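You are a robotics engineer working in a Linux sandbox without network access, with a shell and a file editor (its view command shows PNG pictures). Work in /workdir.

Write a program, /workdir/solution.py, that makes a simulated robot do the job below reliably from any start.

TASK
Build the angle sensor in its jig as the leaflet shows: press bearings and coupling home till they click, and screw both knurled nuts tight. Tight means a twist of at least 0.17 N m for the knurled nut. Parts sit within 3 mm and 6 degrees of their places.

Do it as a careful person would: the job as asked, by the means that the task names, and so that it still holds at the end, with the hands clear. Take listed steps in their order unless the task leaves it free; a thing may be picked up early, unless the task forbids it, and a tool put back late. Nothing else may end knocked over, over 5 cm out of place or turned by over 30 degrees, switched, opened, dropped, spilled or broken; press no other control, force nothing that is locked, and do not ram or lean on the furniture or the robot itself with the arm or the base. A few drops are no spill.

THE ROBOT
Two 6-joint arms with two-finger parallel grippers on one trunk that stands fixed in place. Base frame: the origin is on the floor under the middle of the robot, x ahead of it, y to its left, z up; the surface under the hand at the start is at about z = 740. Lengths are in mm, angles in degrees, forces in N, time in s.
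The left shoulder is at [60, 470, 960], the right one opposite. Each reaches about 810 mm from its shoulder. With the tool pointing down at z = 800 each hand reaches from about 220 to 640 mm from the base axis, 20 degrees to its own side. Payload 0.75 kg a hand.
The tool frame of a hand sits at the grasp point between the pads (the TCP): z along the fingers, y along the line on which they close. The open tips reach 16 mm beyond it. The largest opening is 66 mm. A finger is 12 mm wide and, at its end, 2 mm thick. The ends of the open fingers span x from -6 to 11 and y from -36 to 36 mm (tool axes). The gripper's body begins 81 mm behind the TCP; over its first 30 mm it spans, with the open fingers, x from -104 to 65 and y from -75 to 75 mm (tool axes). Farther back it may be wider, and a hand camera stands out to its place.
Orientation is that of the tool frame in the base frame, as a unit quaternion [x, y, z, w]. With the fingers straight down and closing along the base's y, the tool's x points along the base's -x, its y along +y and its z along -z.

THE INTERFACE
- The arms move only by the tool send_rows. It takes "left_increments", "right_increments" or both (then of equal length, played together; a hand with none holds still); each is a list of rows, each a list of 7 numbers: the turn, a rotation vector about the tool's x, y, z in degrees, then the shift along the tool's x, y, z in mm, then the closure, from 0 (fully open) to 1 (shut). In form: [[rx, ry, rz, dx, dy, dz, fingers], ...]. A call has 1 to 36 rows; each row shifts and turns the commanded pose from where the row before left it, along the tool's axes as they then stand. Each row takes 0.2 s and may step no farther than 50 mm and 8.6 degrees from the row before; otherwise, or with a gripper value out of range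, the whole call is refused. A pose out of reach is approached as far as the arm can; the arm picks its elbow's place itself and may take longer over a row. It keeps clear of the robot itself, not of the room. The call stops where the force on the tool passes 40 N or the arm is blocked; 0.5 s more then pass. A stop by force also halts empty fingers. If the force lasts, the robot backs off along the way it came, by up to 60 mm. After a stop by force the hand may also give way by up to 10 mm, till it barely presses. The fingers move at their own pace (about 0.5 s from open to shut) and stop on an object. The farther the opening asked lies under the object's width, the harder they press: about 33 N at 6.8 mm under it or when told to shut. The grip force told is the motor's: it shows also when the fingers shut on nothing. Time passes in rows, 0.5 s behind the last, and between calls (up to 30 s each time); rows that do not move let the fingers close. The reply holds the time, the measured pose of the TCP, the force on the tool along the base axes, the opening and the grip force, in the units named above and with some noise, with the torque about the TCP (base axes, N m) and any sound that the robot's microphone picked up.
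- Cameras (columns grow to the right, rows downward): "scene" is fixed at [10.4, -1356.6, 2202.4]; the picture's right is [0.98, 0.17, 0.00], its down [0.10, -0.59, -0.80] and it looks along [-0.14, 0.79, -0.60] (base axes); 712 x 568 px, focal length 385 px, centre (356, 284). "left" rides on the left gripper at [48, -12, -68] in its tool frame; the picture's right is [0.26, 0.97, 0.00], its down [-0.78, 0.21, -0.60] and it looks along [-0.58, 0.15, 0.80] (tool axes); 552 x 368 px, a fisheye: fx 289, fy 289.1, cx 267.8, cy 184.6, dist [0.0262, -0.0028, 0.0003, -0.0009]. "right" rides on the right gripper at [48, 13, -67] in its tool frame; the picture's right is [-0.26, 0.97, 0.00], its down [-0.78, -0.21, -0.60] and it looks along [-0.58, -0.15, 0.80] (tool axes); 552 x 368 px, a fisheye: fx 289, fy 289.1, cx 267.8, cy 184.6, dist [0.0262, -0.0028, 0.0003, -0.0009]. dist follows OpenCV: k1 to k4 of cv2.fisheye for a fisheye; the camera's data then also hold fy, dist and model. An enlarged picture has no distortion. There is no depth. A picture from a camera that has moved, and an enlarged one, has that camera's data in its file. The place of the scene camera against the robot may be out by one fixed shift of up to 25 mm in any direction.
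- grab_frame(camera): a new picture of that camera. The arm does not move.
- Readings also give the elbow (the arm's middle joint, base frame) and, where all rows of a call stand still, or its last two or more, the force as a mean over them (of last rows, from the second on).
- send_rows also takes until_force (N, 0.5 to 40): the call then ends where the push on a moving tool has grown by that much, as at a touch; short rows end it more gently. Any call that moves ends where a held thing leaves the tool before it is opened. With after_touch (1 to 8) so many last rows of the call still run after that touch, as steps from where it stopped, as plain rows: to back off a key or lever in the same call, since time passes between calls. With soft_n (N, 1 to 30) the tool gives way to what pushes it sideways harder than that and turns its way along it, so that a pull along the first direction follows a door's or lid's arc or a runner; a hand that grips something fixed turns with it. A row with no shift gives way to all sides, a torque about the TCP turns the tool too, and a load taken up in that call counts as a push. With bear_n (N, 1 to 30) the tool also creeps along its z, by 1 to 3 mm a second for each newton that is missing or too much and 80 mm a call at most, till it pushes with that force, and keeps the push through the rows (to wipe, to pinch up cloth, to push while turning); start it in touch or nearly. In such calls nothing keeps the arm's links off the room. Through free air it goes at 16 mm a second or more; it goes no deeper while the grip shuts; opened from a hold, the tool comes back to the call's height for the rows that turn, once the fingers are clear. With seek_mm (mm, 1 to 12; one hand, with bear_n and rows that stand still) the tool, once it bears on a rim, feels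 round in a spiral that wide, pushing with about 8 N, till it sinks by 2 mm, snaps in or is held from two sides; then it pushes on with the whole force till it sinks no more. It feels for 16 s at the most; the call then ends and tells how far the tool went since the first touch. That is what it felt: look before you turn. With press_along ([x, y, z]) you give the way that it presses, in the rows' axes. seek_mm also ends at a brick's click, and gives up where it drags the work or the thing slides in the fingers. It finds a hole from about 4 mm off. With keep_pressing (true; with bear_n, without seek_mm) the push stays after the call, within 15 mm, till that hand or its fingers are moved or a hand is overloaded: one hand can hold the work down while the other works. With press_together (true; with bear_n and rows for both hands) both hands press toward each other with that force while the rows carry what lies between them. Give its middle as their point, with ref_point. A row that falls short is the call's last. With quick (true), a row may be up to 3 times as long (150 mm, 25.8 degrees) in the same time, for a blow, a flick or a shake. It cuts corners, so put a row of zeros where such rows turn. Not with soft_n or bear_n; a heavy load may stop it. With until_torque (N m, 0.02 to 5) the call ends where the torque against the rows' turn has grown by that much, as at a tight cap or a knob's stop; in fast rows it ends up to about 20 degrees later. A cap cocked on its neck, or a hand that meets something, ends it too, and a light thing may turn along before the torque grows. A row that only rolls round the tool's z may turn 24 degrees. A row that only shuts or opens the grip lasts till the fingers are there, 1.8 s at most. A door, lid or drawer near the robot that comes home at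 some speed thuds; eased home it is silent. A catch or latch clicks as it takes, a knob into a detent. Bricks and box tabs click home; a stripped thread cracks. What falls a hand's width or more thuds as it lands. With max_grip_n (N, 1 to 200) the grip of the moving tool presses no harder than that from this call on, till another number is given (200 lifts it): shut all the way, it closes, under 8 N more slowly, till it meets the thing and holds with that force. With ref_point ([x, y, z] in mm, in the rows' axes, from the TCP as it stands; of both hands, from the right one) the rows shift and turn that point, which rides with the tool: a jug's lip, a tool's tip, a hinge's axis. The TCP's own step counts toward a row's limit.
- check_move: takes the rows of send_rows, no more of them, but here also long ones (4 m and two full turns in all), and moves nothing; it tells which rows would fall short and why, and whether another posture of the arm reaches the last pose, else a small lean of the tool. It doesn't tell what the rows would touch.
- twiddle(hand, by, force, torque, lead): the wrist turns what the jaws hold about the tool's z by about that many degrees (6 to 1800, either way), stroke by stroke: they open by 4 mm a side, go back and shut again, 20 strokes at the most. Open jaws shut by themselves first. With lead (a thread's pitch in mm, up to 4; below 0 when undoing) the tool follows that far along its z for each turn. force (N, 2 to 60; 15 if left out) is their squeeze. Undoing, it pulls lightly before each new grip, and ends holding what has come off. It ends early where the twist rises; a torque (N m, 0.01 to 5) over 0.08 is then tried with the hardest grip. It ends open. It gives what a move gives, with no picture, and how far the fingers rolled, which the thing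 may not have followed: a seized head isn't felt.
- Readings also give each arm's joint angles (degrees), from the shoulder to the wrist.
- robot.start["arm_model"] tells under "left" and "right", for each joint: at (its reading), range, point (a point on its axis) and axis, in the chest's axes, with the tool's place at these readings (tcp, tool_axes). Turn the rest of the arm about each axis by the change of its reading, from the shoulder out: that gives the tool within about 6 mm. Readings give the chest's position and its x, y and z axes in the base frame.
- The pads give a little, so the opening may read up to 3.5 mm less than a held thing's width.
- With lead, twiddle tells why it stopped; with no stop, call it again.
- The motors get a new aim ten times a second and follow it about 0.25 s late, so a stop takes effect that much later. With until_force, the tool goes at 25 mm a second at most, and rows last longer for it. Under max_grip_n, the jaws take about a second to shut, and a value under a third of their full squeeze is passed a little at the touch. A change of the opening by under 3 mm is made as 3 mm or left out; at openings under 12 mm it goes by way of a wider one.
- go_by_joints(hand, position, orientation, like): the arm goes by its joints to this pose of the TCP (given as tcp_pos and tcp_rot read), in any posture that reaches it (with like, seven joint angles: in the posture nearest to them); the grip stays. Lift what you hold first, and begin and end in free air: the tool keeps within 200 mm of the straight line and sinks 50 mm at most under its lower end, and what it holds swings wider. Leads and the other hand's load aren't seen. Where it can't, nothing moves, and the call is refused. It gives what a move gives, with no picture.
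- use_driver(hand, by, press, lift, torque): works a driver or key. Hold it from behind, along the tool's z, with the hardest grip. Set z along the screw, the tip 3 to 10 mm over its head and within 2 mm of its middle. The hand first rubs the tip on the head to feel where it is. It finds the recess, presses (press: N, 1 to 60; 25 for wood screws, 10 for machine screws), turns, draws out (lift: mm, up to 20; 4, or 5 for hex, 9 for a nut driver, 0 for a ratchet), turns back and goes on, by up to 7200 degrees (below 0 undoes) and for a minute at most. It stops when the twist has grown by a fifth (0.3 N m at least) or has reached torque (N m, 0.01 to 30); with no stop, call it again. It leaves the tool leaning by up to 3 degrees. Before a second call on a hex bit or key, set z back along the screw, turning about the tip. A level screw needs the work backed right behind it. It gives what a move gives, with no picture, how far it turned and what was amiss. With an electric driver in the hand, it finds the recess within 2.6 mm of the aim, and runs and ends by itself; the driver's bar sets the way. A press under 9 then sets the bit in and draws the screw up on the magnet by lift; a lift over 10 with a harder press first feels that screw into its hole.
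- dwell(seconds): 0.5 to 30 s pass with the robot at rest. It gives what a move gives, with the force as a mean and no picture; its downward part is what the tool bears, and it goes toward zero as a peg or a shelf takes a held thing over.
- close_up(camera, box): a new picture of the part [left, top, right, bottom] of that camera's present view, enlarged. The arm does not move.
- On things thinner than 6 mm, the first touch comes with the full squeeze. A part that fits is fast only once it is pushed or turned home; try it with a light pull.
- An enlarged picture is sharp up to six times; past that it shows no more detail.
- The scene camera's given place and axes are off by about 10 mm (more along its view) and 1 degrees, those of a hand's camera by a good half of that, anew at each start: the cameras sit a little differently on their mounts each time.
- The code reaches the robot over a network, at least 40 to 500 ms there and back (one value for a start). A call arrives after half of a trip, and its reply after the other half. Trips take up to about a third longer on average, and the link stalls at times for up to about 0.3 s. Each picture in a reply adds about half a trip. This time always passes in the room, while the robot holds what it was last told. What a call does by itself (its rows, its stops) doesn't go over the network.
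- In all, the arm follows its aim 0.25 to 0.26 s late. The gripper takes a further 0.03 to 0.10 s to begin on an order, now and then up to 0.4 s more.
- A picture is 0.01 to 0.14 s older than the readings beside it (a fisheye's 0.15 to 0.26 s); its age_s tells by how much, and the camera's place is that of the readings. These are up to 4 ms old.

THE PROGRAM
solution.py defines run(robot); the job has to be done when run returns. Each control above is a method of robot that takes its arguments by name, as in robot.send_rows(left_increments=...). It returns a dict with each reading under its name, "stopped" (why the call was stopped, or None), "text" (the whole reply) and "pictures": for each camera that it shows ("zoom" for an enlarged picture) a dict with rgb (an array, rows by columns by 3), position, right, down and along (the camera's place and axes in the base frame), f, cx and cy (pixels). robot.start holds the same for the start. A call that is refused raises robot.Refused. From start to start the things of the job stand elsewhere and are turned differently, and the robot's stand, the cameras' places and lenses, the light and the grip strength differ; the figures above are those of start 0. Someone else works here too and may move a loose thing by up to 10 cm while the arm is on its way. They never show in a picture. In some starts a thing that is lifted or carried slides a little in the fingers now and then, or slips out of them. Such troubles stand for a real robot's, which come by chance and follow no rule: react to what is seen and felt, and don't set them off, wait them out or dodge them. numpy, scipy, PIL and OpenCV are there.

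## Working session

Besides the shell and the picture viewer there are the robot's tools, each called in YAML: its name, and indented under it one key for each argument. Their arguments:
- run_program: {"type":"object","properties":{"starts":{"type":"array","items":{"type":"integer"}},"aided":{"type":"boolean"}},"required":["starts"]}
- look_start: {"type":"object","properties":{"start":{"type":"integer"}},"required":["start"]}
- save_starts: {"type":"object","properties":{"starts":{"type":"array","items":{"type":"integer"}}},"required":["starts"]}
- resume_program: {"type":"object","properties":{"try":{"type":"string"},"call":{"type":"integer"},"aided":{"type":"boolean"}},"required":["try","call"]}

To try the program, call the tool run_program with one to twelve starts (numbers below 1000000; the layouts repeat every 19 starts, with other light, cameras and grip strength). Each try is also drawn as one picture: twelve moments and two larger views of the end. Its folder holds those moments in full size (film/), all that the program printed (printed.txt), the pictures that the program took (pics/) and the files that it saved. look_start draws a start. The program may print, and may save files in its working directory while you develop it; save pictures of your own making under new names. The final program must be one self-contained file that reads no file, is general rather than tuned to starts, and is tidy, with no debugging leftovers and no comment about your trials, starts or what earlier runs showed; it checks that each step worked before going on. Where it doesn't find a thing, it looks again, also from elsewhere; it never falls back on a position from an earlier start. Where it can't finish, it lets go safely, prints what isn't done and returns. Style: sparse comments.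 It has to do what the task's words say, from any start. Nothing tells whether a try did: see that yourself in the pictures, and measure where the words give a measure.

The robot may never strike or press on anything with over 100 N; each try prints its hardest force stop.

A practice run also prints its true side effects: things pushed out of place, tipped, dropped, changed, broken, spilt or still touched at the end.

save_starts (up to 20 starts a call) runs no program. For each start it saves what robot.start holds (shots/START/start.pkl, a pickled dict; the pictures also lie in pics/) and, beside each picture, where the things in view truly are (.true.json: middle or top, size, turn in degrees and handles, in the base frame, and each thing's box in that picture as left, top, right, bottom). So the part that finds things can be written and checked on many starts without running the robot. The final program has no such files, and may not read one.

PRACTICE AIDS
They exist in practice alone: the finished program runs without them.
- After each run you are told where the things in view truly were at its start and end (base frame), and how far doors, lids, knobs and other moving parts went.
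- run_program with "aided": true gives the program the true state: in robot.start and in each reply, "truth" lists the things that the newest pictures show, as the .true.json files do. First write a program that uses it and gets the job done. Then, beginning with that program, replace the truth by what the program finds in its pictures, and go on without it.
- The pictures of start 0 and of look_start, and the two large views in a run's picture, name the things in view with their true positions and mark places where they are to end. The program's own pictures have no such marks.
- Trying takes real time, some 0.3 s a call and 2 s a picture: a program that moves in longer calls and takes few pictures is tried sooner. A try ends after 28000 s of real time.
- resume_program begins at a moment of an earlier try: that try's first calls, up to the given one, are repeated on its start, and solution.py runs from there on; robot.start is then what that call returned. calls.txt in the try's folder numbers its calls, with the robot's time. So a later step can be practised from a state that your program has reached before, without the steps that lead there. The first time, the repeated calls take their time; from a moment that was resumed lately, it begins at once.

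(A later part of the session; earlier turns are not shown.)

View /workdir/pics/a.png

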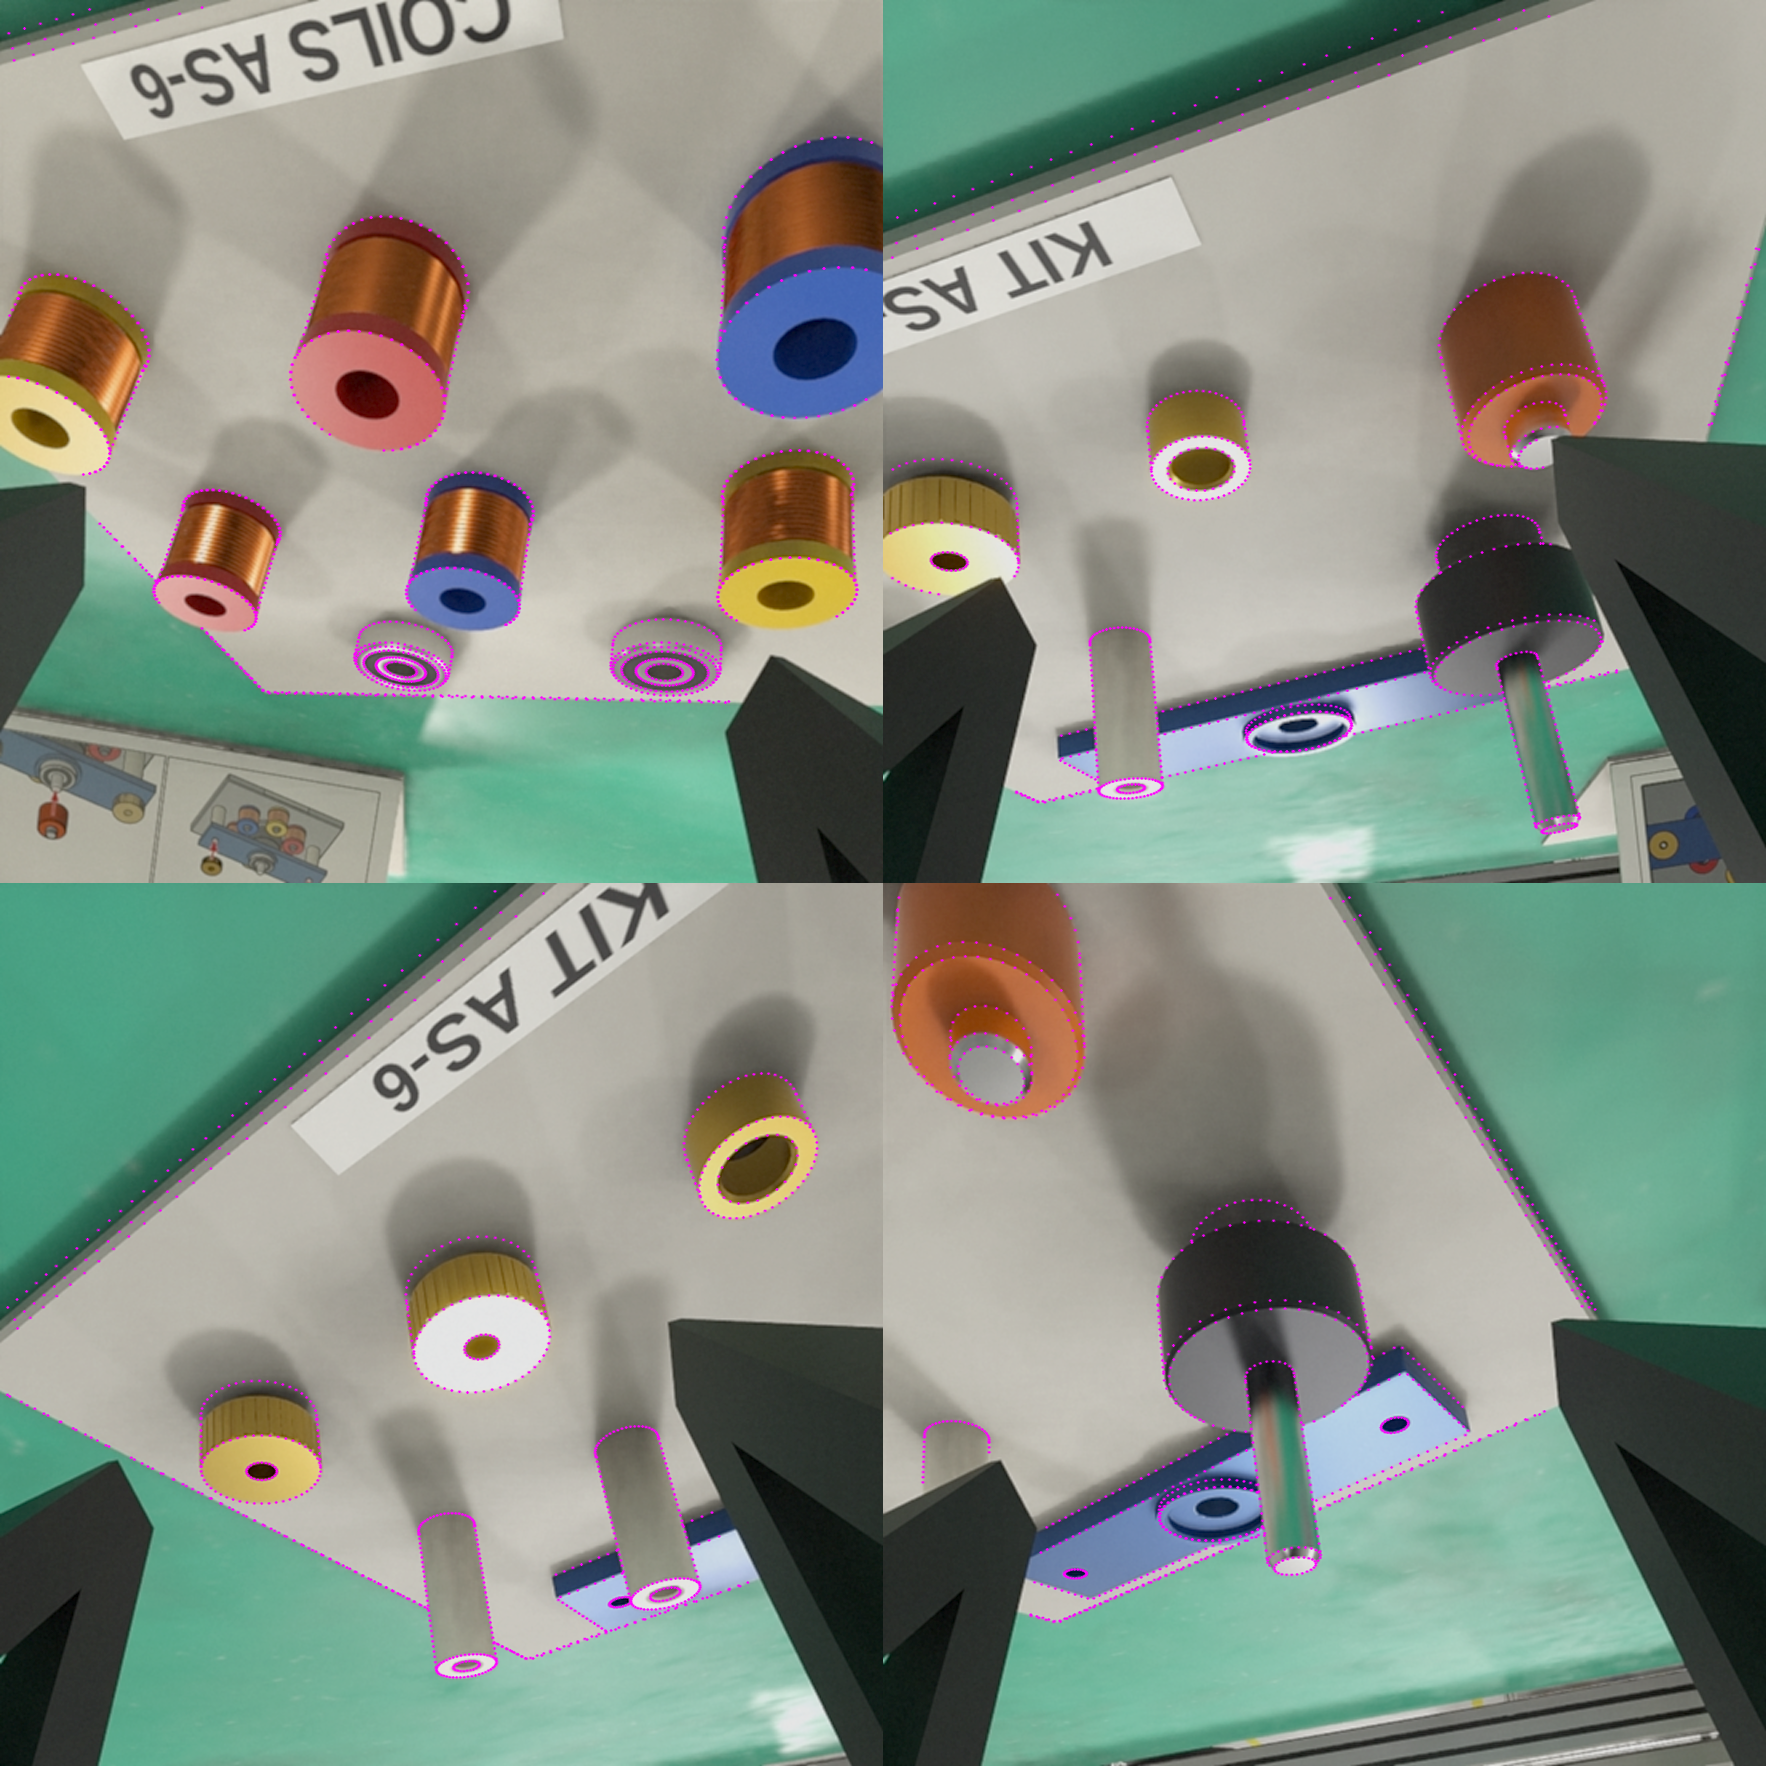

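```bash
cd /workdir; ls; wc -l *.py; cat vis.py
```

```text
ba0.py
c1.pkl
c1.py
c2.pkl
c2.py
c3.py
c4.pkl
c4.py
c5.pkl
c5.py
c6.pkl
c6.py
c7.pkl
c7.py
c8.py
dbg.py
ex1.py
ex2.py
ex3.py
exlib.py
kin.py
lay.py
mont.py
pics
runs
shots
solution.py
start0
vis.py
   31 ba0.py
   24 c1.py
   27 c2.py
   31 c3.py
   31 c4.py
   42 c5.py
   33 c6.py
   14 c7.py
   39 c8.py
   48 dbg.py
   22 ex1.py
   20 ex2.py
   30 ex3.py
   44 exlib.py
   35 kin.py
   18 lay.py
   16 mont.py
  109 solution.py
  309 vis.py
  923 total
import cv2
import numpy as np
from scipy.spatial import ConvexHull
from scipy.spatial.transform import Rotation as Rot


def rot(v):
    return cv2.Rodrigues(np.asarray(v, float))[0]


def rotvec(R):
    return Rot.from_matrix(R).as_rotvec()


def pose(p=(0, 0, 0), R=None):
    T = np.eye(4)
    T[:3, 3] = p
    if R is not None:
        T[:3, :3] = R
    return T


def inv(T):
    return pose(-T[:3, :3].T @ T[:3, 3], T[:3, :3].T)


def apply(T, P):
    return np.asarray(P, float) @ T[:3, :3].T + T[:3, 3]


def yawed(p, yaw):
    return pose(p, rot([0, 0, np.radians(yaw)]))


def twist(x, centre):
    """Shift x[:3] (mm) and turn x[3:] (degrees) about a centre."""
    R = rot(np.radians(x[3:]))
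    return pose(centre - R @ centre + x[:3], R)


def untwist(T, centre):
    return np.r_[apply(T, centre) - centre, np.degrees(rotvec(T[:3, :3]))]


class View:
    """One picture and its lens."""

    def __init__(self, pic):
        self.rgb = pic['rgb']
        self.img = cv2.GaussianBlur(self.rgb.astype(np.float32), (0, 0), 0.7)
        self.h, self.w = self.rgb.shape[:2]
        self.f, self.c = pic['f'], np.array([pic['cx'], pic['cy']]) - 0.5
        self.dist = pic.get('dist') if pic.get('model') == 'fisheye' else None
        axes = np.array([pic['right'], pic['down'], pic['along']], float).T
        self.read = pose(pic['position'], Rot.from_matrix(axes).as_matrix())

    def bend(self, a):
        k, b = self.dist, a * a
        return a * (1 + b * (k[0] + b * (k[1] + b * (k[2] + b * k[3]))))

    def project(self, P):
        if self.dist is None:
            return self.c + self.f * P[..., :2] / np.maximum(P[..., 2:], 1e-3)
        r = np.maximum(np.hypot(P[..., 0], P[..., 1]), 1e-9)
        a = np.minimum(np.arctan2(r, P[..., 2]), 1.5)
        return self.c + (self.f * self.bend(a) / r)[..., None] * P[..., :2]

    def rays(self, uv):
        d = (np.asarray(uv, float) - self.c) / self.f
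        r = np.maximum(np.linalg.norm(d, axis=-1), 1e-9)
        a = np.arctan(r) if self.dist is None else r.copy()
        if self.dist is not None:
            for _ in range(6):
                a += r - self.bend(a)
        return np.concatenate([d * (np.sin(a) / r)[..., None], np.cos(a)[..., None]], -1)

    def inside(self, uv, margin=2):
        return ((uv >= margin) & (uv <= np.array([self.w, self.h]) - 1 - margin)).all(-1)

    def sample(self, uv):
        uv = np.asarray(uv, np.float32)
        flat = uv.reshape(len(uv), -1, 2)
        out = cv2.remap(self.img, flat, None, cv2.INTER_LINEAR, borderMode=cv2.BORDER_REPLICATE)
        return out.reshape(uv.shape[:-1] + (3,))


class Shape:
    """A rigid thing made of upright turned bodies and boxes, with the edges that a camera sees on it."""

    def __init__(self):
        self.points, self.tangents, self.steps = [], [], []
        self.flanks, self.cones, self.hulls = [], [], []

    def circle(self, r, z, at=(0, 0)):
        n = 24 if r < 7 else 48
        a = np.arange(n) * 2 * np.pi / n
        c, s = np.cos(a), np.sin(a)
        self.points.append(np.c_[at[0] + r * c, at[1] + r * s, np.full(n, z)])
        self.tangents.append(np.c_[-s, c, 0 * a])
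        self.steps.append(np.full(n, 2 * np.pi * r / n))
        return self

    def line(self, a, b, n=None):
        a, b = np.array(a, float), np.array(b, float)
        size = np.linalg.norm(b - a)
        n = n or max(3, int(size / 3))
        self.points.append(a + (np.arange(n)[:, None] + 0.5) / n * (b - a))
        self.tangents.append(np.tile((b - a) / size, (n, 1)))
        self.steps.append(np.full(n, size / n))
        return self

    def turned(self, profile, at=(0, 0), rims=None):
        for (r0, z0), (r1, z1) in zip(profile, profile[1:]):
            if z1 > z0:
                self.cones.append((*at, r0, z0, r1, z1))
                if z1 - z0 > 2.5 and abs(r1 - r0) < 0.2 * (z1 - z0):
                    self.flanks.append((*at, r0, z0, r1, z1))
        for i, (r, z) in enumerate(profile):
            if rims is None or i in rims:
                self.circle(r, z, at)
        return self

    def box(self, low, high, edges=True):
        (x0, y0, z0), (x1, y1, z1) = low, high
        self.hulls.append(np.c_[np.r_[np.eye(3), -np.eye(3)], np.r_[-np.array(high), low]])
        corners = [(x0, y0), (x1, y0), (x1, y1), (x0, y1)]
        for a, b in zip(corners, corners[1:] + corners[:1]) if edges else ():
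            self.line((*a, z1), (*b, z1)).line((*a, z0), (*b, z0))
        return self

    def solid(self, corners):
        self.hulls.append(np.unique(ConvexHull(corners).equations.round(6), axis=0))
        return self

    def edges(self, eye):
        """Points, tangents and spacings of all edges, with the outlines seen from eye."""
        P, D, S = list(self.points), list(self.tangents), list(self.steps)
        for x, y, r0, z0, r1, z1 in self.flanks:
            n = max(3, int((z1 - z0) / 1.5 + 0.3))
            t = (np.arange(n)[:, None] + 0.5) / n
            far = max(np.hypot(eye[0] - x, eye[1] - y), r0 + 1e-3)
            for side in (-1, 1):
                a = np.arctan2(eye[1] - y, eye[0] - x) + side * np.arccos(r0 / far)
                low, high = (np.array([x + r * np.cos(a), y + r * np.sin(a), z]) for r, z in ((r0, z0), (r1, z1)))
                P.append(low + t * (high - low))
                D.append(np.tile((high - low) / np.linalg.norm(high - low), (n, 1)))
                S.append(np.full(n, (z1 - z0) / n))
        return np.concatenate(P), np.concatenate(D), np.concatenate(S)

    def hides(self, eye, P, slack=-0.15):
        """Whether the shape, grown by slack, lies between eye and each point."""
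        d = P - eye
        hit = np.zeros(len(P), bool)
        for H in self.hulls:
            k = d @ H[:, :3].T
            t = -(H[:, :3] @ eye + H[:, 3] - slack) / np.where(np.abs(k) < 1e-9, 1e-9, k)
            hit |= np.where(k < 0, t, 0).max(1).clip(0) < np.where(k >= 0, t, 1).min(1).clip(None, 1)
        if self.cones:
            x, y, r0, z0, r1, z1 = np.array(self.cones).T[:, :, None]
            dz = np.where(np.abs(d[:, 2]) < 1e-6, 1e-6, d[:, 2])
            ta, tb = (z0 - slack - eye[2]) / dz, (z1 + slack - eye[2]) / dz
            t0, t1 = np.minimum(ta, tb).clip(0), np.maximum(ta, tb).clip(None, 1)
            ex, ey, slope = eye[0] - x, eye[1] - y, (r1 - r0) / (z1 - z0)
            re, rd = r0 + slack + slope * (eye[2] - z0), slope * dz
            a = d[:, 0] ** 2 + d[:, 1] ** 2 - rd ** 2
            b = ex * d[:, 0] + ey * d[:, 1] - re * rd
            c = ex ** 2 + ey ** 2 - re ** 2
            mid = np.clip(-b / np.maximum(a, 1e-9), t0, np.maximum(t0, t1))
            gap = np.min([a * t * t + 2 * b * t + c for t in (t0, t1, mid)], 0)
            hit |= ((t0 < t1) & (gap < 0)).any(0)
        return hit


def hidden(eye, P, things, slack):
    out = np.zeros(len(P), bool)
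    for shape, T in things:
        B = inv(T)
        out |= shape.hides(apply(B, eye), apply(B, P), slack)
    return out


def seen_edges(view, things, blockers, spacing=3.0):
    """Visible edge points of things, in the camera's frame, with picture normals and weights."""
    eye, found = np.zeros(3), []
    for shape, T in things:
        P, D, S = shape.edges(inv(T)[:3, 3])
        found.append((apply(T, P), D @ T[:3, :3].T, S))
    P, D, S = map(np.concatenate, zip(*found))
    uv = view.project(P)
    index = np.flatnonzero(view.inside(uv, 4) & (P[:, 2] > 5))
    index = index[~hidden(eye, P[index], things, -0.15)]
    index = index[~hidden(eye, P[index], blockers, 0.8)]
    P, uv = P[index], uv[index]
    along = (view.project(P + 0.01 * D[index]) - uv) * 100
    size = np.maximum(np.linalg.norm(along, axis=1), 1e-9)
    normal = np.c_[along[:, 1], -along[:, 0]] / size[:, None]
    return P, uv, normal, np.minimum(1, size * S[index] / spacing), index


def edge_profiles(view, uv, normal, reach):
    """Contrast across each edge point at whole-pixel offsets from -reach to reach."""
    across = np.arange(-reach - 1, reach + 2)[None, :, None, None] * normal[:, None, None]
    along = np.array([-1.5, 0, 1.5])[None, None, :, None] * (normal[:, ::-1] * [-1, 1])[:, None, None]
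    patch = view.sample(uv[:, None, None] + across + along)
    line = patch.mean(2)
    step = np.linalg.norm(line[:, 2:] - line[:, :-2], axis=-1)
    skew = np.linalg.norm(patch[:, 1:-1, 2] - patch[:, 1:-1, 0], axis=-1) / 1.5
    return step, skew, line[:, 1:-1].mean(-1)


def edge_peaks(view, uv, normal, reach, count=4):
    """Offsets and strengths (0 to 1) of the clearest edges across each point."""
    g, skew, light = edge_profiles(view, uv, normal, reach + 1)
    a, b, c = g[:, :-2], g[:, 1:-1], g[:, 2:]
    clear = np.maximum(b - 1.5 * skew[:, 1:-1], 0) / (8 + 0.15 * light[:, 1:-1])
    strength = np.where((b > a) & (b >= c), clear ** 2 / (1 + clear ** 2), 0)
    offset = np.arange(-reach, reach + 1) + 0.5 * (a - c) / np.minimum(a - 2 * b + c, -1e-6)
    best = np.argsort(-strength, 1)[:, :count]
    return np.take_along_axis(offset, best, 1).clip(-99, 99), np.take_along_axis(strength, best, 1)


def soft_match(shift, offset, strength, sigma):
    """Residual and weight of each edge point, shared among the edges near it."""
    r = offset - shift[:, None]
    w = strength * np.exp(-0.5 * (r / sigma) ** 2)
    total = w.sum(1)
    return (w * r).sum(1) / np.maximum(total, 1e-9), total / (total + 0.15)


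def fit(views, things, T, spread, centre, blockers=(), reach=8, prior=None):
    """Refines T, the pose of things in the camera's frame, on the pictures' edges.

    spread is the doubt of the prior pose in mm and degrees along the things' axes, about centre.
    Returns the pose, the share of edges that were found, and the doubt that is left."""
    prior = T if prior is None else prior
    spread = np.asarray(spread, float)
    W = np.diag(spread ** -2.0) if spread.ndim == 1 else np.linalg.inv(spread)
    centre = np.asarray(centre, float)
    share, H = 0.0, W
    for span in [reach] + [r for r in (10, 5) if r < reach] + [3]:
        rows = []
        for view in views:
            P, uv, normal, weight, _ = seen_edges(view, [(s, T @ B) for s, B in things], blockers)
            if len(P):
                local = apply(inv(T), P)
                J = np.stack([((view.project(apply(T @ twist(x, centre), local)) - uv) * normal).sum(1) * 100
                              for x in np.eye(6) / 100], 1)
                rows.append((J, weight, *edge_peaks(view, uv, normal, span)))
        if not rows:
            break
        J, weight, offset, strength = map(np.concatenate, zip(*rows))
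        x, x0 = np.zeros(6), untwist(inv(T) @ prior, centre)
        for sigma in np.geomspace(span / 2, max(0.7, span / 5), 8):
            r, w = soft_match(J @ x, offset, strength, sigma)
            gain = w * weight / (6 * sigma ** 2)
            H = J.T @ (J * gain[:, None]) + W
            x += np.linalg.solve(H, J.T @ (gain * r) + W @ (x0 - x))
        T = T @ twist(x, centre)
        share = (w * weight).sum() / (weight.sum() + 10)
    return T, share, np.sqrt(np.diag(np.linalg.inv(H)))


def edge_maps(view):
    """How much each pixel looks like an edge, for eight directions."""
    gx, gy = (cv2.Sobel(view.img, -1, *d, scale=0.25) for d in ((1, 0), (0, 1)))
    floor = 8 + 0.15 * view.img.mean(2)
    maps = []
    for a in np.arange(8) * np.pi / 8:
        c, s = np.cos(a), np.sin(a)
        clear = np.linalg.norm(gx * c + gy * s, axis=2) - 1.5 * np.linalg.norm(gy * c - gx * s, axis=2)
        clear = (clear.clip(0) / floor).astype(np.float32) ** 2
        m = cv2.GaussianBlur(cv2.dilate(clear / (1 + clear), np.ones((3, 3))), (0, 0), 1.2)
        maps.append(np.pad(m - cv2.blur(m, (25, 25)), 1))
    return np.array(maps)


def search(view, things, T, turns, shifts, blockers=(), keep=3, count=300):
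    """The likeliest of the poses that these turns and shifts, in the camera's frame, make of T."""
    P, uv, normal, weight, _ = seen_edges(view, [(s, T @ B) for s, B in things], blockers)
    if len(P) < 10:
        return [T]
    pick = np.random.default_rng(0).choice(len(P), count, p=weight / weight.sum())
    P, normal, maps = P[pick], normal[pick], edge_maps(view)
    way = np.round(np.arctan2(normal[:, 1], normal[:, 0]) / np.pi * 8).astype(int) % 8
    score = []
    for i in range(0, len(turns), 1000):
        moved = P @ turns[i:i + 1000].transpose(0, 2, 1) + shifts[i:i + 1000, None]
        at = np.rint(view.project(moved)).astype(int) + 1
        score.append(maps[way, at[..., 1].clip(0, view.h + 1), at[..., 0].clip(0, view.w + 1)].sum(1))
    best, seen = [], []
    for i in np.argsort(-np.concatenate(score))[:300]:
        at = view.project(P @ turns[i].T + shifts[i])
        if all(np.linalg.norm(at - other, axis=1).mean() > 6 for other in seen):
            seen.append(at)
            best.append(pose(shifts[i], turns[i]) @ T)
        if len(best) == keep:
            break
    return best


def lattice(*axes):
    return np.stack(np.meshgrid(*axes, indexing='ij'), -1).reshape(-1, len(axes))


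def swing(view, things, T, blockers=(), reach=40, keep=3):
    """The likeliest poses that a turn of the camera by up to reach pixels would give."""
    grid = np.arange(-reach, reach + 1, 2.0) / view.f
    turns = Rot.from_rotvec(lattice(grid, grid, [0])).as_matrix()
    return search(view, things, T, turns, np.zeros((len(turns), 3)), blockers, keep)
```

```bash
cd /workdir; cat kin.py exlib.py ex3.py dbg.py lay.py c3.py
```

```text
import numpy as np
from scipy.spatial.transform import Rotation as Rot
def rot(v): return Rot.from_rotvec(v).as_matrix()
def pose(p,R):
    T=np.eye(4);T[:3,:3]=R;T[:3,3]=p;return T
class Kin:
    def __init__(s,start,h):
        m=start['arm_model'][h]; k=[0,1,3,4,5,6]
        s.at=np.radians(m['at'])[k]; s.pt=np.array(m['point'])[k]+[0,0,960]; s.ax=np.array(m['axis'])[k]
        s.ax/=np.linalg.norm(s.ax,axis=1)[:,None]
        s.rng=np.radians(m['range'])[k]
        s.T0=pose(np.array(m['tcp'])+[0,0,960],Rot.from_matrix(np.array(m['tool_axes']).T).as_matrix())
    def fk(s,q,full=False):
        T=np.eye(4);P=[];A=[]
        for p,a,d in zip(s.pt,s.ax,q-s.at):
            P.append(T[:3,:3]@p+T[:3,3]);A.append(T[:3,:3]@a)
            R=rot(a*d);T=T@pose(p-R@p,R)
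        T=T@s.T0
        if not full: return T
        P=np.array(P);A=np.array(A)
        return T,np.vstack([np.cross(A,T[:3,3]-P).T,A.T]),P,A
    def ik(s,T,q):
        q=np.array(q,float)
        for i in range(60):
            F,J,_,_=s.fk(q,True)
            e=np.r_[T[:3,3]-F[:3,3],200*Rot.from_matrix(T[:3,:3]@F[:3,:3].T).as_rotvec()]
            if np.abs(e).max()<1e-3: break
            J=J*np.array([1,1,1,200,200,200])[:,None]
            d=np.linalg.solve(J.T@J+np.eye(6),J.T@e); q+=d*min(1,.4/np.abs(d).max())
        return q,np.abs(e).max()
def joints(r,h): return np.radians(r[h+'_joint angles'])[[0,1,3,4,5,6]]
def tcp(r,h): return pose(r[h+'_tcp_pos'],Rot.from_quat(r[h+'_tcp_rot']).as_matrix())
def tool(p,az,tilt):
    # az: heading of the fingers, tilt from straight down
    return pose(p,Rot.from_euler('z',az,degrees=True).as_matrix()@np.diag([-1.,1,-1])@Rot.from_euler('y',-tilt,degrees=True).as_matrix())
import numpy as np, pickle, time
from scipy.spatial.transform import Rotation as Rot
np.set_printoptions(precision=2,suppress=True,linewidth=160)
DOWN=np.diag([-1.,1,-1])
def down(yaw=0,pitch=0,roll=0):
    return Rot.from_euler('z',yaw,degrees=True).as_matrix()@DOWN@Rot.from_euler('yx',[pitch,roll],degrees=True).as_matrix()
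class Ex:
    def __init__(s,robot):
        s.r=robot; s.log=[]; s.last=robot.start
        s.cmd={h:(np.array(robot.start[h+'_tcp_pos']),Rot.from_quat(robot.start[h+'_tcp_rot']).as_matrix()) for h in('left','right')}
        s.g={'left':0,'right':0}
        s.log.append(('start',{},{k:v for k,v in robot.start.items()},dict(s.cmd)))
    def call(s,name,**kw):
        t=time.time()
        r=getattr(s.r,name)(**kw)
        if 'left_tcp_pos' in r: s.last=r
        r['real']=time.time()-t
        s.log.append((name,kw,r,dict(s.cmd)))
        return r
    def meas(s,h):
        return np.array(s.last[h+'_tcp_pos']),Rot.from_quat(s.last[h+'_tcp_rot']).as_matrix()
    def rows(s,h,p,R,g=None,step=25,astep=6,hold=2):
        p0,R0=s.cmd[h]; p=np.array(p,float)
        if g is not None: s.g[h]=g
        rv=Rot.from_matrix(R0.T@R).as_rotvec(degrees=True)
        n=max(1,int(np.ceil(max(np.linalg.norm(p-p0)/step,np.linalg.norm(rv)/astep))))
        out=[];Rc=R0
        for i in range(n):
            out.append([*(rv/n),*(Rc.T@(p-p0)/n),s.g[h]]); Rc=Rc@Rot.from_rotvec(rv/n,degrees=True).as_matrix()
        out+=[[0,0,0,0,0,0,s.g[h]]]*hold
        s.cmd[h]=(p,R)
        return [[float(x) for x in r] for r in out]
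    def go(s,h,p,R=None,g=None,step=25,astep=6,hold=2,**kw):
        if R is None: R=s.cmd[h][1]
        rows=s.rows(h,p,R,g,step,astep,hold)
        for i in range(0,len(rows),36):
            r=s.call('send_rows',**{h+'_increments':rows[i:i+36]},**kw)
        s.show(h); return r
    def show(s,h):
        pm,Rm=s.meas(h); p,R=s.cmd[h]; r=s.last
        print(h,'t',r['clock'],'cmd',p,'err',pm-p,'rot',Rot.from_matrix(Rm@R.T).as_rotvec(degrees=True),'F',r[h+'_contact_force'],'w',r[h+'_grip_width'],r[h+'_gripper_force'],r['stopped'],'real %.1f'%r.get('real',0))
    def grab(s,h): return s.call('grab_frame',camera=h)
    def zoom(s,h,box): return s.call('close_up',camera=h,box=box)
    def save(s): pickle.dump(s.log,open('log.pkl','wb'))
def run(robot):
    e=Ex(robot)
    def go(h,p,az,t,**k):
        T=tool(p,az,t); return e.go(h,p,T[:3,:3],**k)
    def look(h,P,d,az,t,**k):
        # camera axis through P at distance d
        T=tool((0,0,0),az,t); R=T[:3,:3]; s=-1 if h=='left' else 1
        cam=np.array([48,12.5*s,-68]); al=np.array([-.58,-.15*s,.8]); dn=np.array([-.78,-.21*s,-.6])
        v=al-.3*dn; v/=np.linalg.norm(v)
        p=np.array(P)-R@(cam+d*v); return go(h,p,az,t,hold=4,**k)
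    try:
        for h,y in (('left',1),('right',-1)):
            go(h,[380,300*y,900],-20*y,10)
            for g in (0,.3,.6,.9):
                go(h,[380,300*y,900],-20*y,10,g=g,hold=5); e.grab(h); e.zoom(h,[100,60,460,330])
            e.g[h]=0
        h='left'
        for P,d,az,t in (([440,280,755],260,-20,0),([440,280,755],220,30,15),([440,280,755],200,-60,15),([420,280,755],190,0,30),([500,310,750],150,10,20),([531,289,750],140,-30,30)):
            look(h,P,d,az,t); e.grab(h); e.zoom(h,[150,0,390,220])
        e.zoom(h,[220,50,320,150])
        go(h,[350,250,950],-20,0)
        h='right'
        for P,d,az,t in (([565,-297,760],300,20,0),([565,-297,760],260,-20,10),([565,-297,760],260,60,15),([500,-290,755],170,20,15),([500,-290,755],160,20,35),([520,-370,755],160,0,30),([630,-270,755],190,10,15),([630,-270,755],180,50,25),([543,-230,780],170,0,35)):
            look(h,P,d,az,t); e.grab(h); e.zoom(h,[150,0,390,220])
        # the left gripper from outside
        go('left',[500,40,850],-44,35,g=.6,hold=4); e.grab('left'); e.zoom('left',[130,0,410,280])
        for P,d,az,t in (([470,70,860],280,60,45),([470,70,860],300,100,45),([470,70,870],300,80,20)):
            look(h,P,d,az,t); e.grab(h); e.zoom(h,[150,0,390,220])
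    finally:
        e.save()
from vis import *
import json,pickle,glob
np.set_printoptions(precision=2,suppress=True,linewidth=170)
def load(f):
    d=json.load(open(f.replace('.png','.json'))); d['rgb']=cv2.imread(f)[...,::-1].copy(); v=View(d); v.name=f; return v
def overlay(view,things,blockers=(),scale=2,color=(255,0,255),img=None,gamma=1):
    if img is None:
        img=cv2.resize(view.rgb,None,fx=scale,fy=scale,interpolation=cv2.INTER_CUBIC)
        if gamma!=1: img=(255*(img/255.)**gamma).astype(np.uint8)
    if not things: return img
    P,uv,n,w,_=seen_edges(view,things,blockers)
    for p in (uv+.5)*scale-.5: cv2.circle(img,tuple(np.rint(p*16).astype(int)),12,color,-1,cv2.LINE_AA,4)
    return img
def save(ims,cols=2,name='pics/a.png'):
    h=max(i.shape[0] for i in ims);w=max(i.shape[1] for i in ims)
    rows=(len(ims)+cols-1)//cols
    W=np.zeros((h*rows,w*cols,3),np.uint8)
    for k,i in enumerate(ims): W[k//cols*h:k//cols*h+i.shape[0],k%cols*w:k%cols*w+i.shape[1]]=i
    cv2.imwrite(name,W[...,::-1])
def calib(make,p0,groups,Ts,blockers=None,spans=(6,4,3,3),centre=np.zeros(3),sp=None,posesp=None,per=None,T00=None):
    """make(p)->things; groups: list of lists of views; Ts: pose of things in camera frame"""
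    keys=list(p0); p=np.array([p0[k] for k in keys],float); n=len(p); m=len(groups); Ts=list(Ts); pin=p.copy(); T0=list(Ts)
    mk=lambda p:make(dict(zip(keys,p)))
    if T00 is not None: T0=T00
    for span in spans:
        th0=mk(p); ths0=[mk(p+.001*e) for e in np.eye(n)]; rows=[]
        for gi,(g,T) in enumerate(zip(groups,Ts)):
            def pts(th): return np.concatenate([apply(T@B,s.edges(inv(T@B)[:3,3])[0]) for s,B in th])
            for v in g:
                th=per(th0,v) if per else th0; ths=[per(t,v) for t in ths0] if per else ths0
                PP=[pts(t) for t in ths]; N=len(pts(th))
                P,uv,nm,w,idx=seen_edges(v,[(s,T@B) for s,B in th],getattr(v,'block',()))
                if not len(P): continue
                J=np.zeros((len(P),n+6*m)); loc=apply(inv(T),P)
                for k in range(n):
                    if len(PP[k])==N: J[:,k]=((v.project(PP[k][idx])-uv)*nm).sum(1)*1000
                for k,x in enumerate(np.eye(6)/100): J[:,n+6*gi+k]=((v.project(apply(T@twist(x,centre),loc))-uv)*nm).sum(1)*100
                rows.append((J,w,*edge_peaks(v,uv,nm,span)))
        J,wt,off,st=map(np.concatenate,zip(*rows)); x=np.zeros(n+6*m)
        W=np.diag(np.r_[[1/(sp or {}).get(k,3)**2 for k in keys],np.tile(1/np.array(posesp if posesp is not None else [30.]*6)**2,m)])
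        x0=np.r_[pin-p,np.concatenate([untwist(inv(T)@t0,centre) for T,t0 in zip(Ts,T0)])]
        for sg in np.geomspace(span/2,max(.7,span/5),10):
            r,w=soft_match(J@x,off,st,sg); gain=w*wt/(6*sg**2)
            H=J.T@(J*gain[:,None])+W; x+=np.linalg.solve(H,J.T@(gain*r)+W@(x0-x))
        p=p+x[:n]; Ts=[T@twist(x[n+6*i:n+6*i+6],centre) for i,T in enumerate(Ts)]
    sd=np.sqrt(np.diag(np.linalg.inv(H)))
    print(' '.join(f'{k}={v:.2f}({s:.2f})' for k,v,s in zip(keys,p,sd)),'share %.2f rms %.2f'%((w*wt).sum()/wt.sum(),np.sqrt((w*wt*r*r).sum()/(w*wt).sum())))
    return dict(zip(keys,p)),Ts
import json,pickle,numpy as np
def things(s):
    T={}
    for c in ['scene','left','right']:
        for x in json.load(open(f'shots/{s}/pics/000_{c}.true.json'))['things']:
            T[(x['name'],tuple(x['centre']))]=x
    return list(T.values())
if __name__=='__main__':
  for side in (1,-1):
    for s in range(19):
        T=[x for x in things(s) if x['centre'][1]*side>50]
        ref=[x for x in T if x['name']==('sensor rotor' if side<0 else 'red coil')]
        if not ref: continue
        yaw=np.radians(ref[0]['yaw']+90); R=np.array([[np.cos(yaw),-np.sin(yaw)],[np.sin(yaw),np.cos(yaw)]])
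        if side>0: c=np.mean([x['centre'][:2] for x in T if 'coil' in x['name'] and 'holder' not in x['name']],0)
        else: c=np.array(ref[0]['centre'][:2])
        L=sorted([(x['name'][:3]+x['name'].split()[1][:1],*np.round(R.T@(np.array(x['centre'][:2])-c)).astype(int).tolist()) for x in T],key=lambda a:(a[0],a[2]))
        print(s,c.round(),ref[0]['yaw'],set(x['yaw']-ref[0]['yaw'] for x in T),' '.join(f'{a}({b},{c})' for a,b,c in L))
from dbg import *
from kin import tcp
from scipy.optimize import least_squares
L=pickle.load(open('runs/005_start0/log.pkl','rb'))
def pics(L):
    out=[];last=None
    for n,kw,r,c in L:
        if 'left_tcp_pos' in r: last=r
        if n in('grab_frame','close_up'):
            h=kw['camera']; v=View(list(r['pictures'].values())[0]); v.hand=h; v.r=last; v.gap=last[h+'_grip_width']; v.tcp=tcp(last,h); v.mount=inv(v.tcp)@v.read; out.append(v)
    return out
if __name__=='__main__':
  V=pics(L)
  obs=[(1,{-1:[(165,240),(164,300),(102,340),(0,252),(0,313),(0,550)],1:[(583,344),(556,390),(611,448),(828,482),(828,545),(606,620)]}),
     (5,{-1:[(302,273),(296,330),(265,375),(0,349),(120,505),(188,620)],1:[(467,316),(448,365),(481,420),(828,550),(740,620),(467,620)]}),
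     (9,{-1:[(186,917-620),(206,957-620),(162,995-620),(0,1015-620),(0,1062-620),(168,620)],1:[(522,831-620),(526,880-620),(561,905-620),(828,843-620),(700,905-620),(700,620)]}),
     (13,{-1:[(1108-828,893-620),(1124-828,937-620),(1094-828,970-620),(0,1040-620),(945-828,1040-620),(1104-828,620)]})]
  def res(x):
    P=x[:9].reshape(3,3); E=x[9:18].reshape(3,3); out=[]
    for i,o in obs:
        v=V[i]; M=twist(x[18:24] if v.hand=='left' else x[24:30],v.mount[:3,3])@v.mount
        for s,uv in o.items():
            uv=(np.array(uv)+.5)/1.5-.5
            f=lambda P:apply(inv(M),(P+[0,v.gap/2,0])*[1,s,1])
            out.append((v.project(f(P))-uv[:3]).ravel())
            for k,a in enumerate((P[0]+[0,2,0],P[0],P[1])):
                q=v.project(f(np.array([a,E[k]]))); d=q[1]-q[0]; d/=np.linalg.norm(d); e=uv[3+k]-q[0]; out.append([.3*(d[0]*e[1]-d[1]*e[0])])
    out+=[(E[:,2]+30)*10,x[18:]/np.tile([4,4,4,.5,.5,.5],2),[(P[0,2]-16)*3,(P[0,0]+P[1,0])*3]]
    return np.concatenate(out)
  r=least_squares(res,np.r_[6,0,16,-6,0,16,0,0,0,24,14,-30,24,0,-30,-14,0,-30,np.zeros(12)],loss='soft_l1')
  print(r.x.reshape(-1,3)); print(r.fun); print(V[1].mount,V[9].mount)
```

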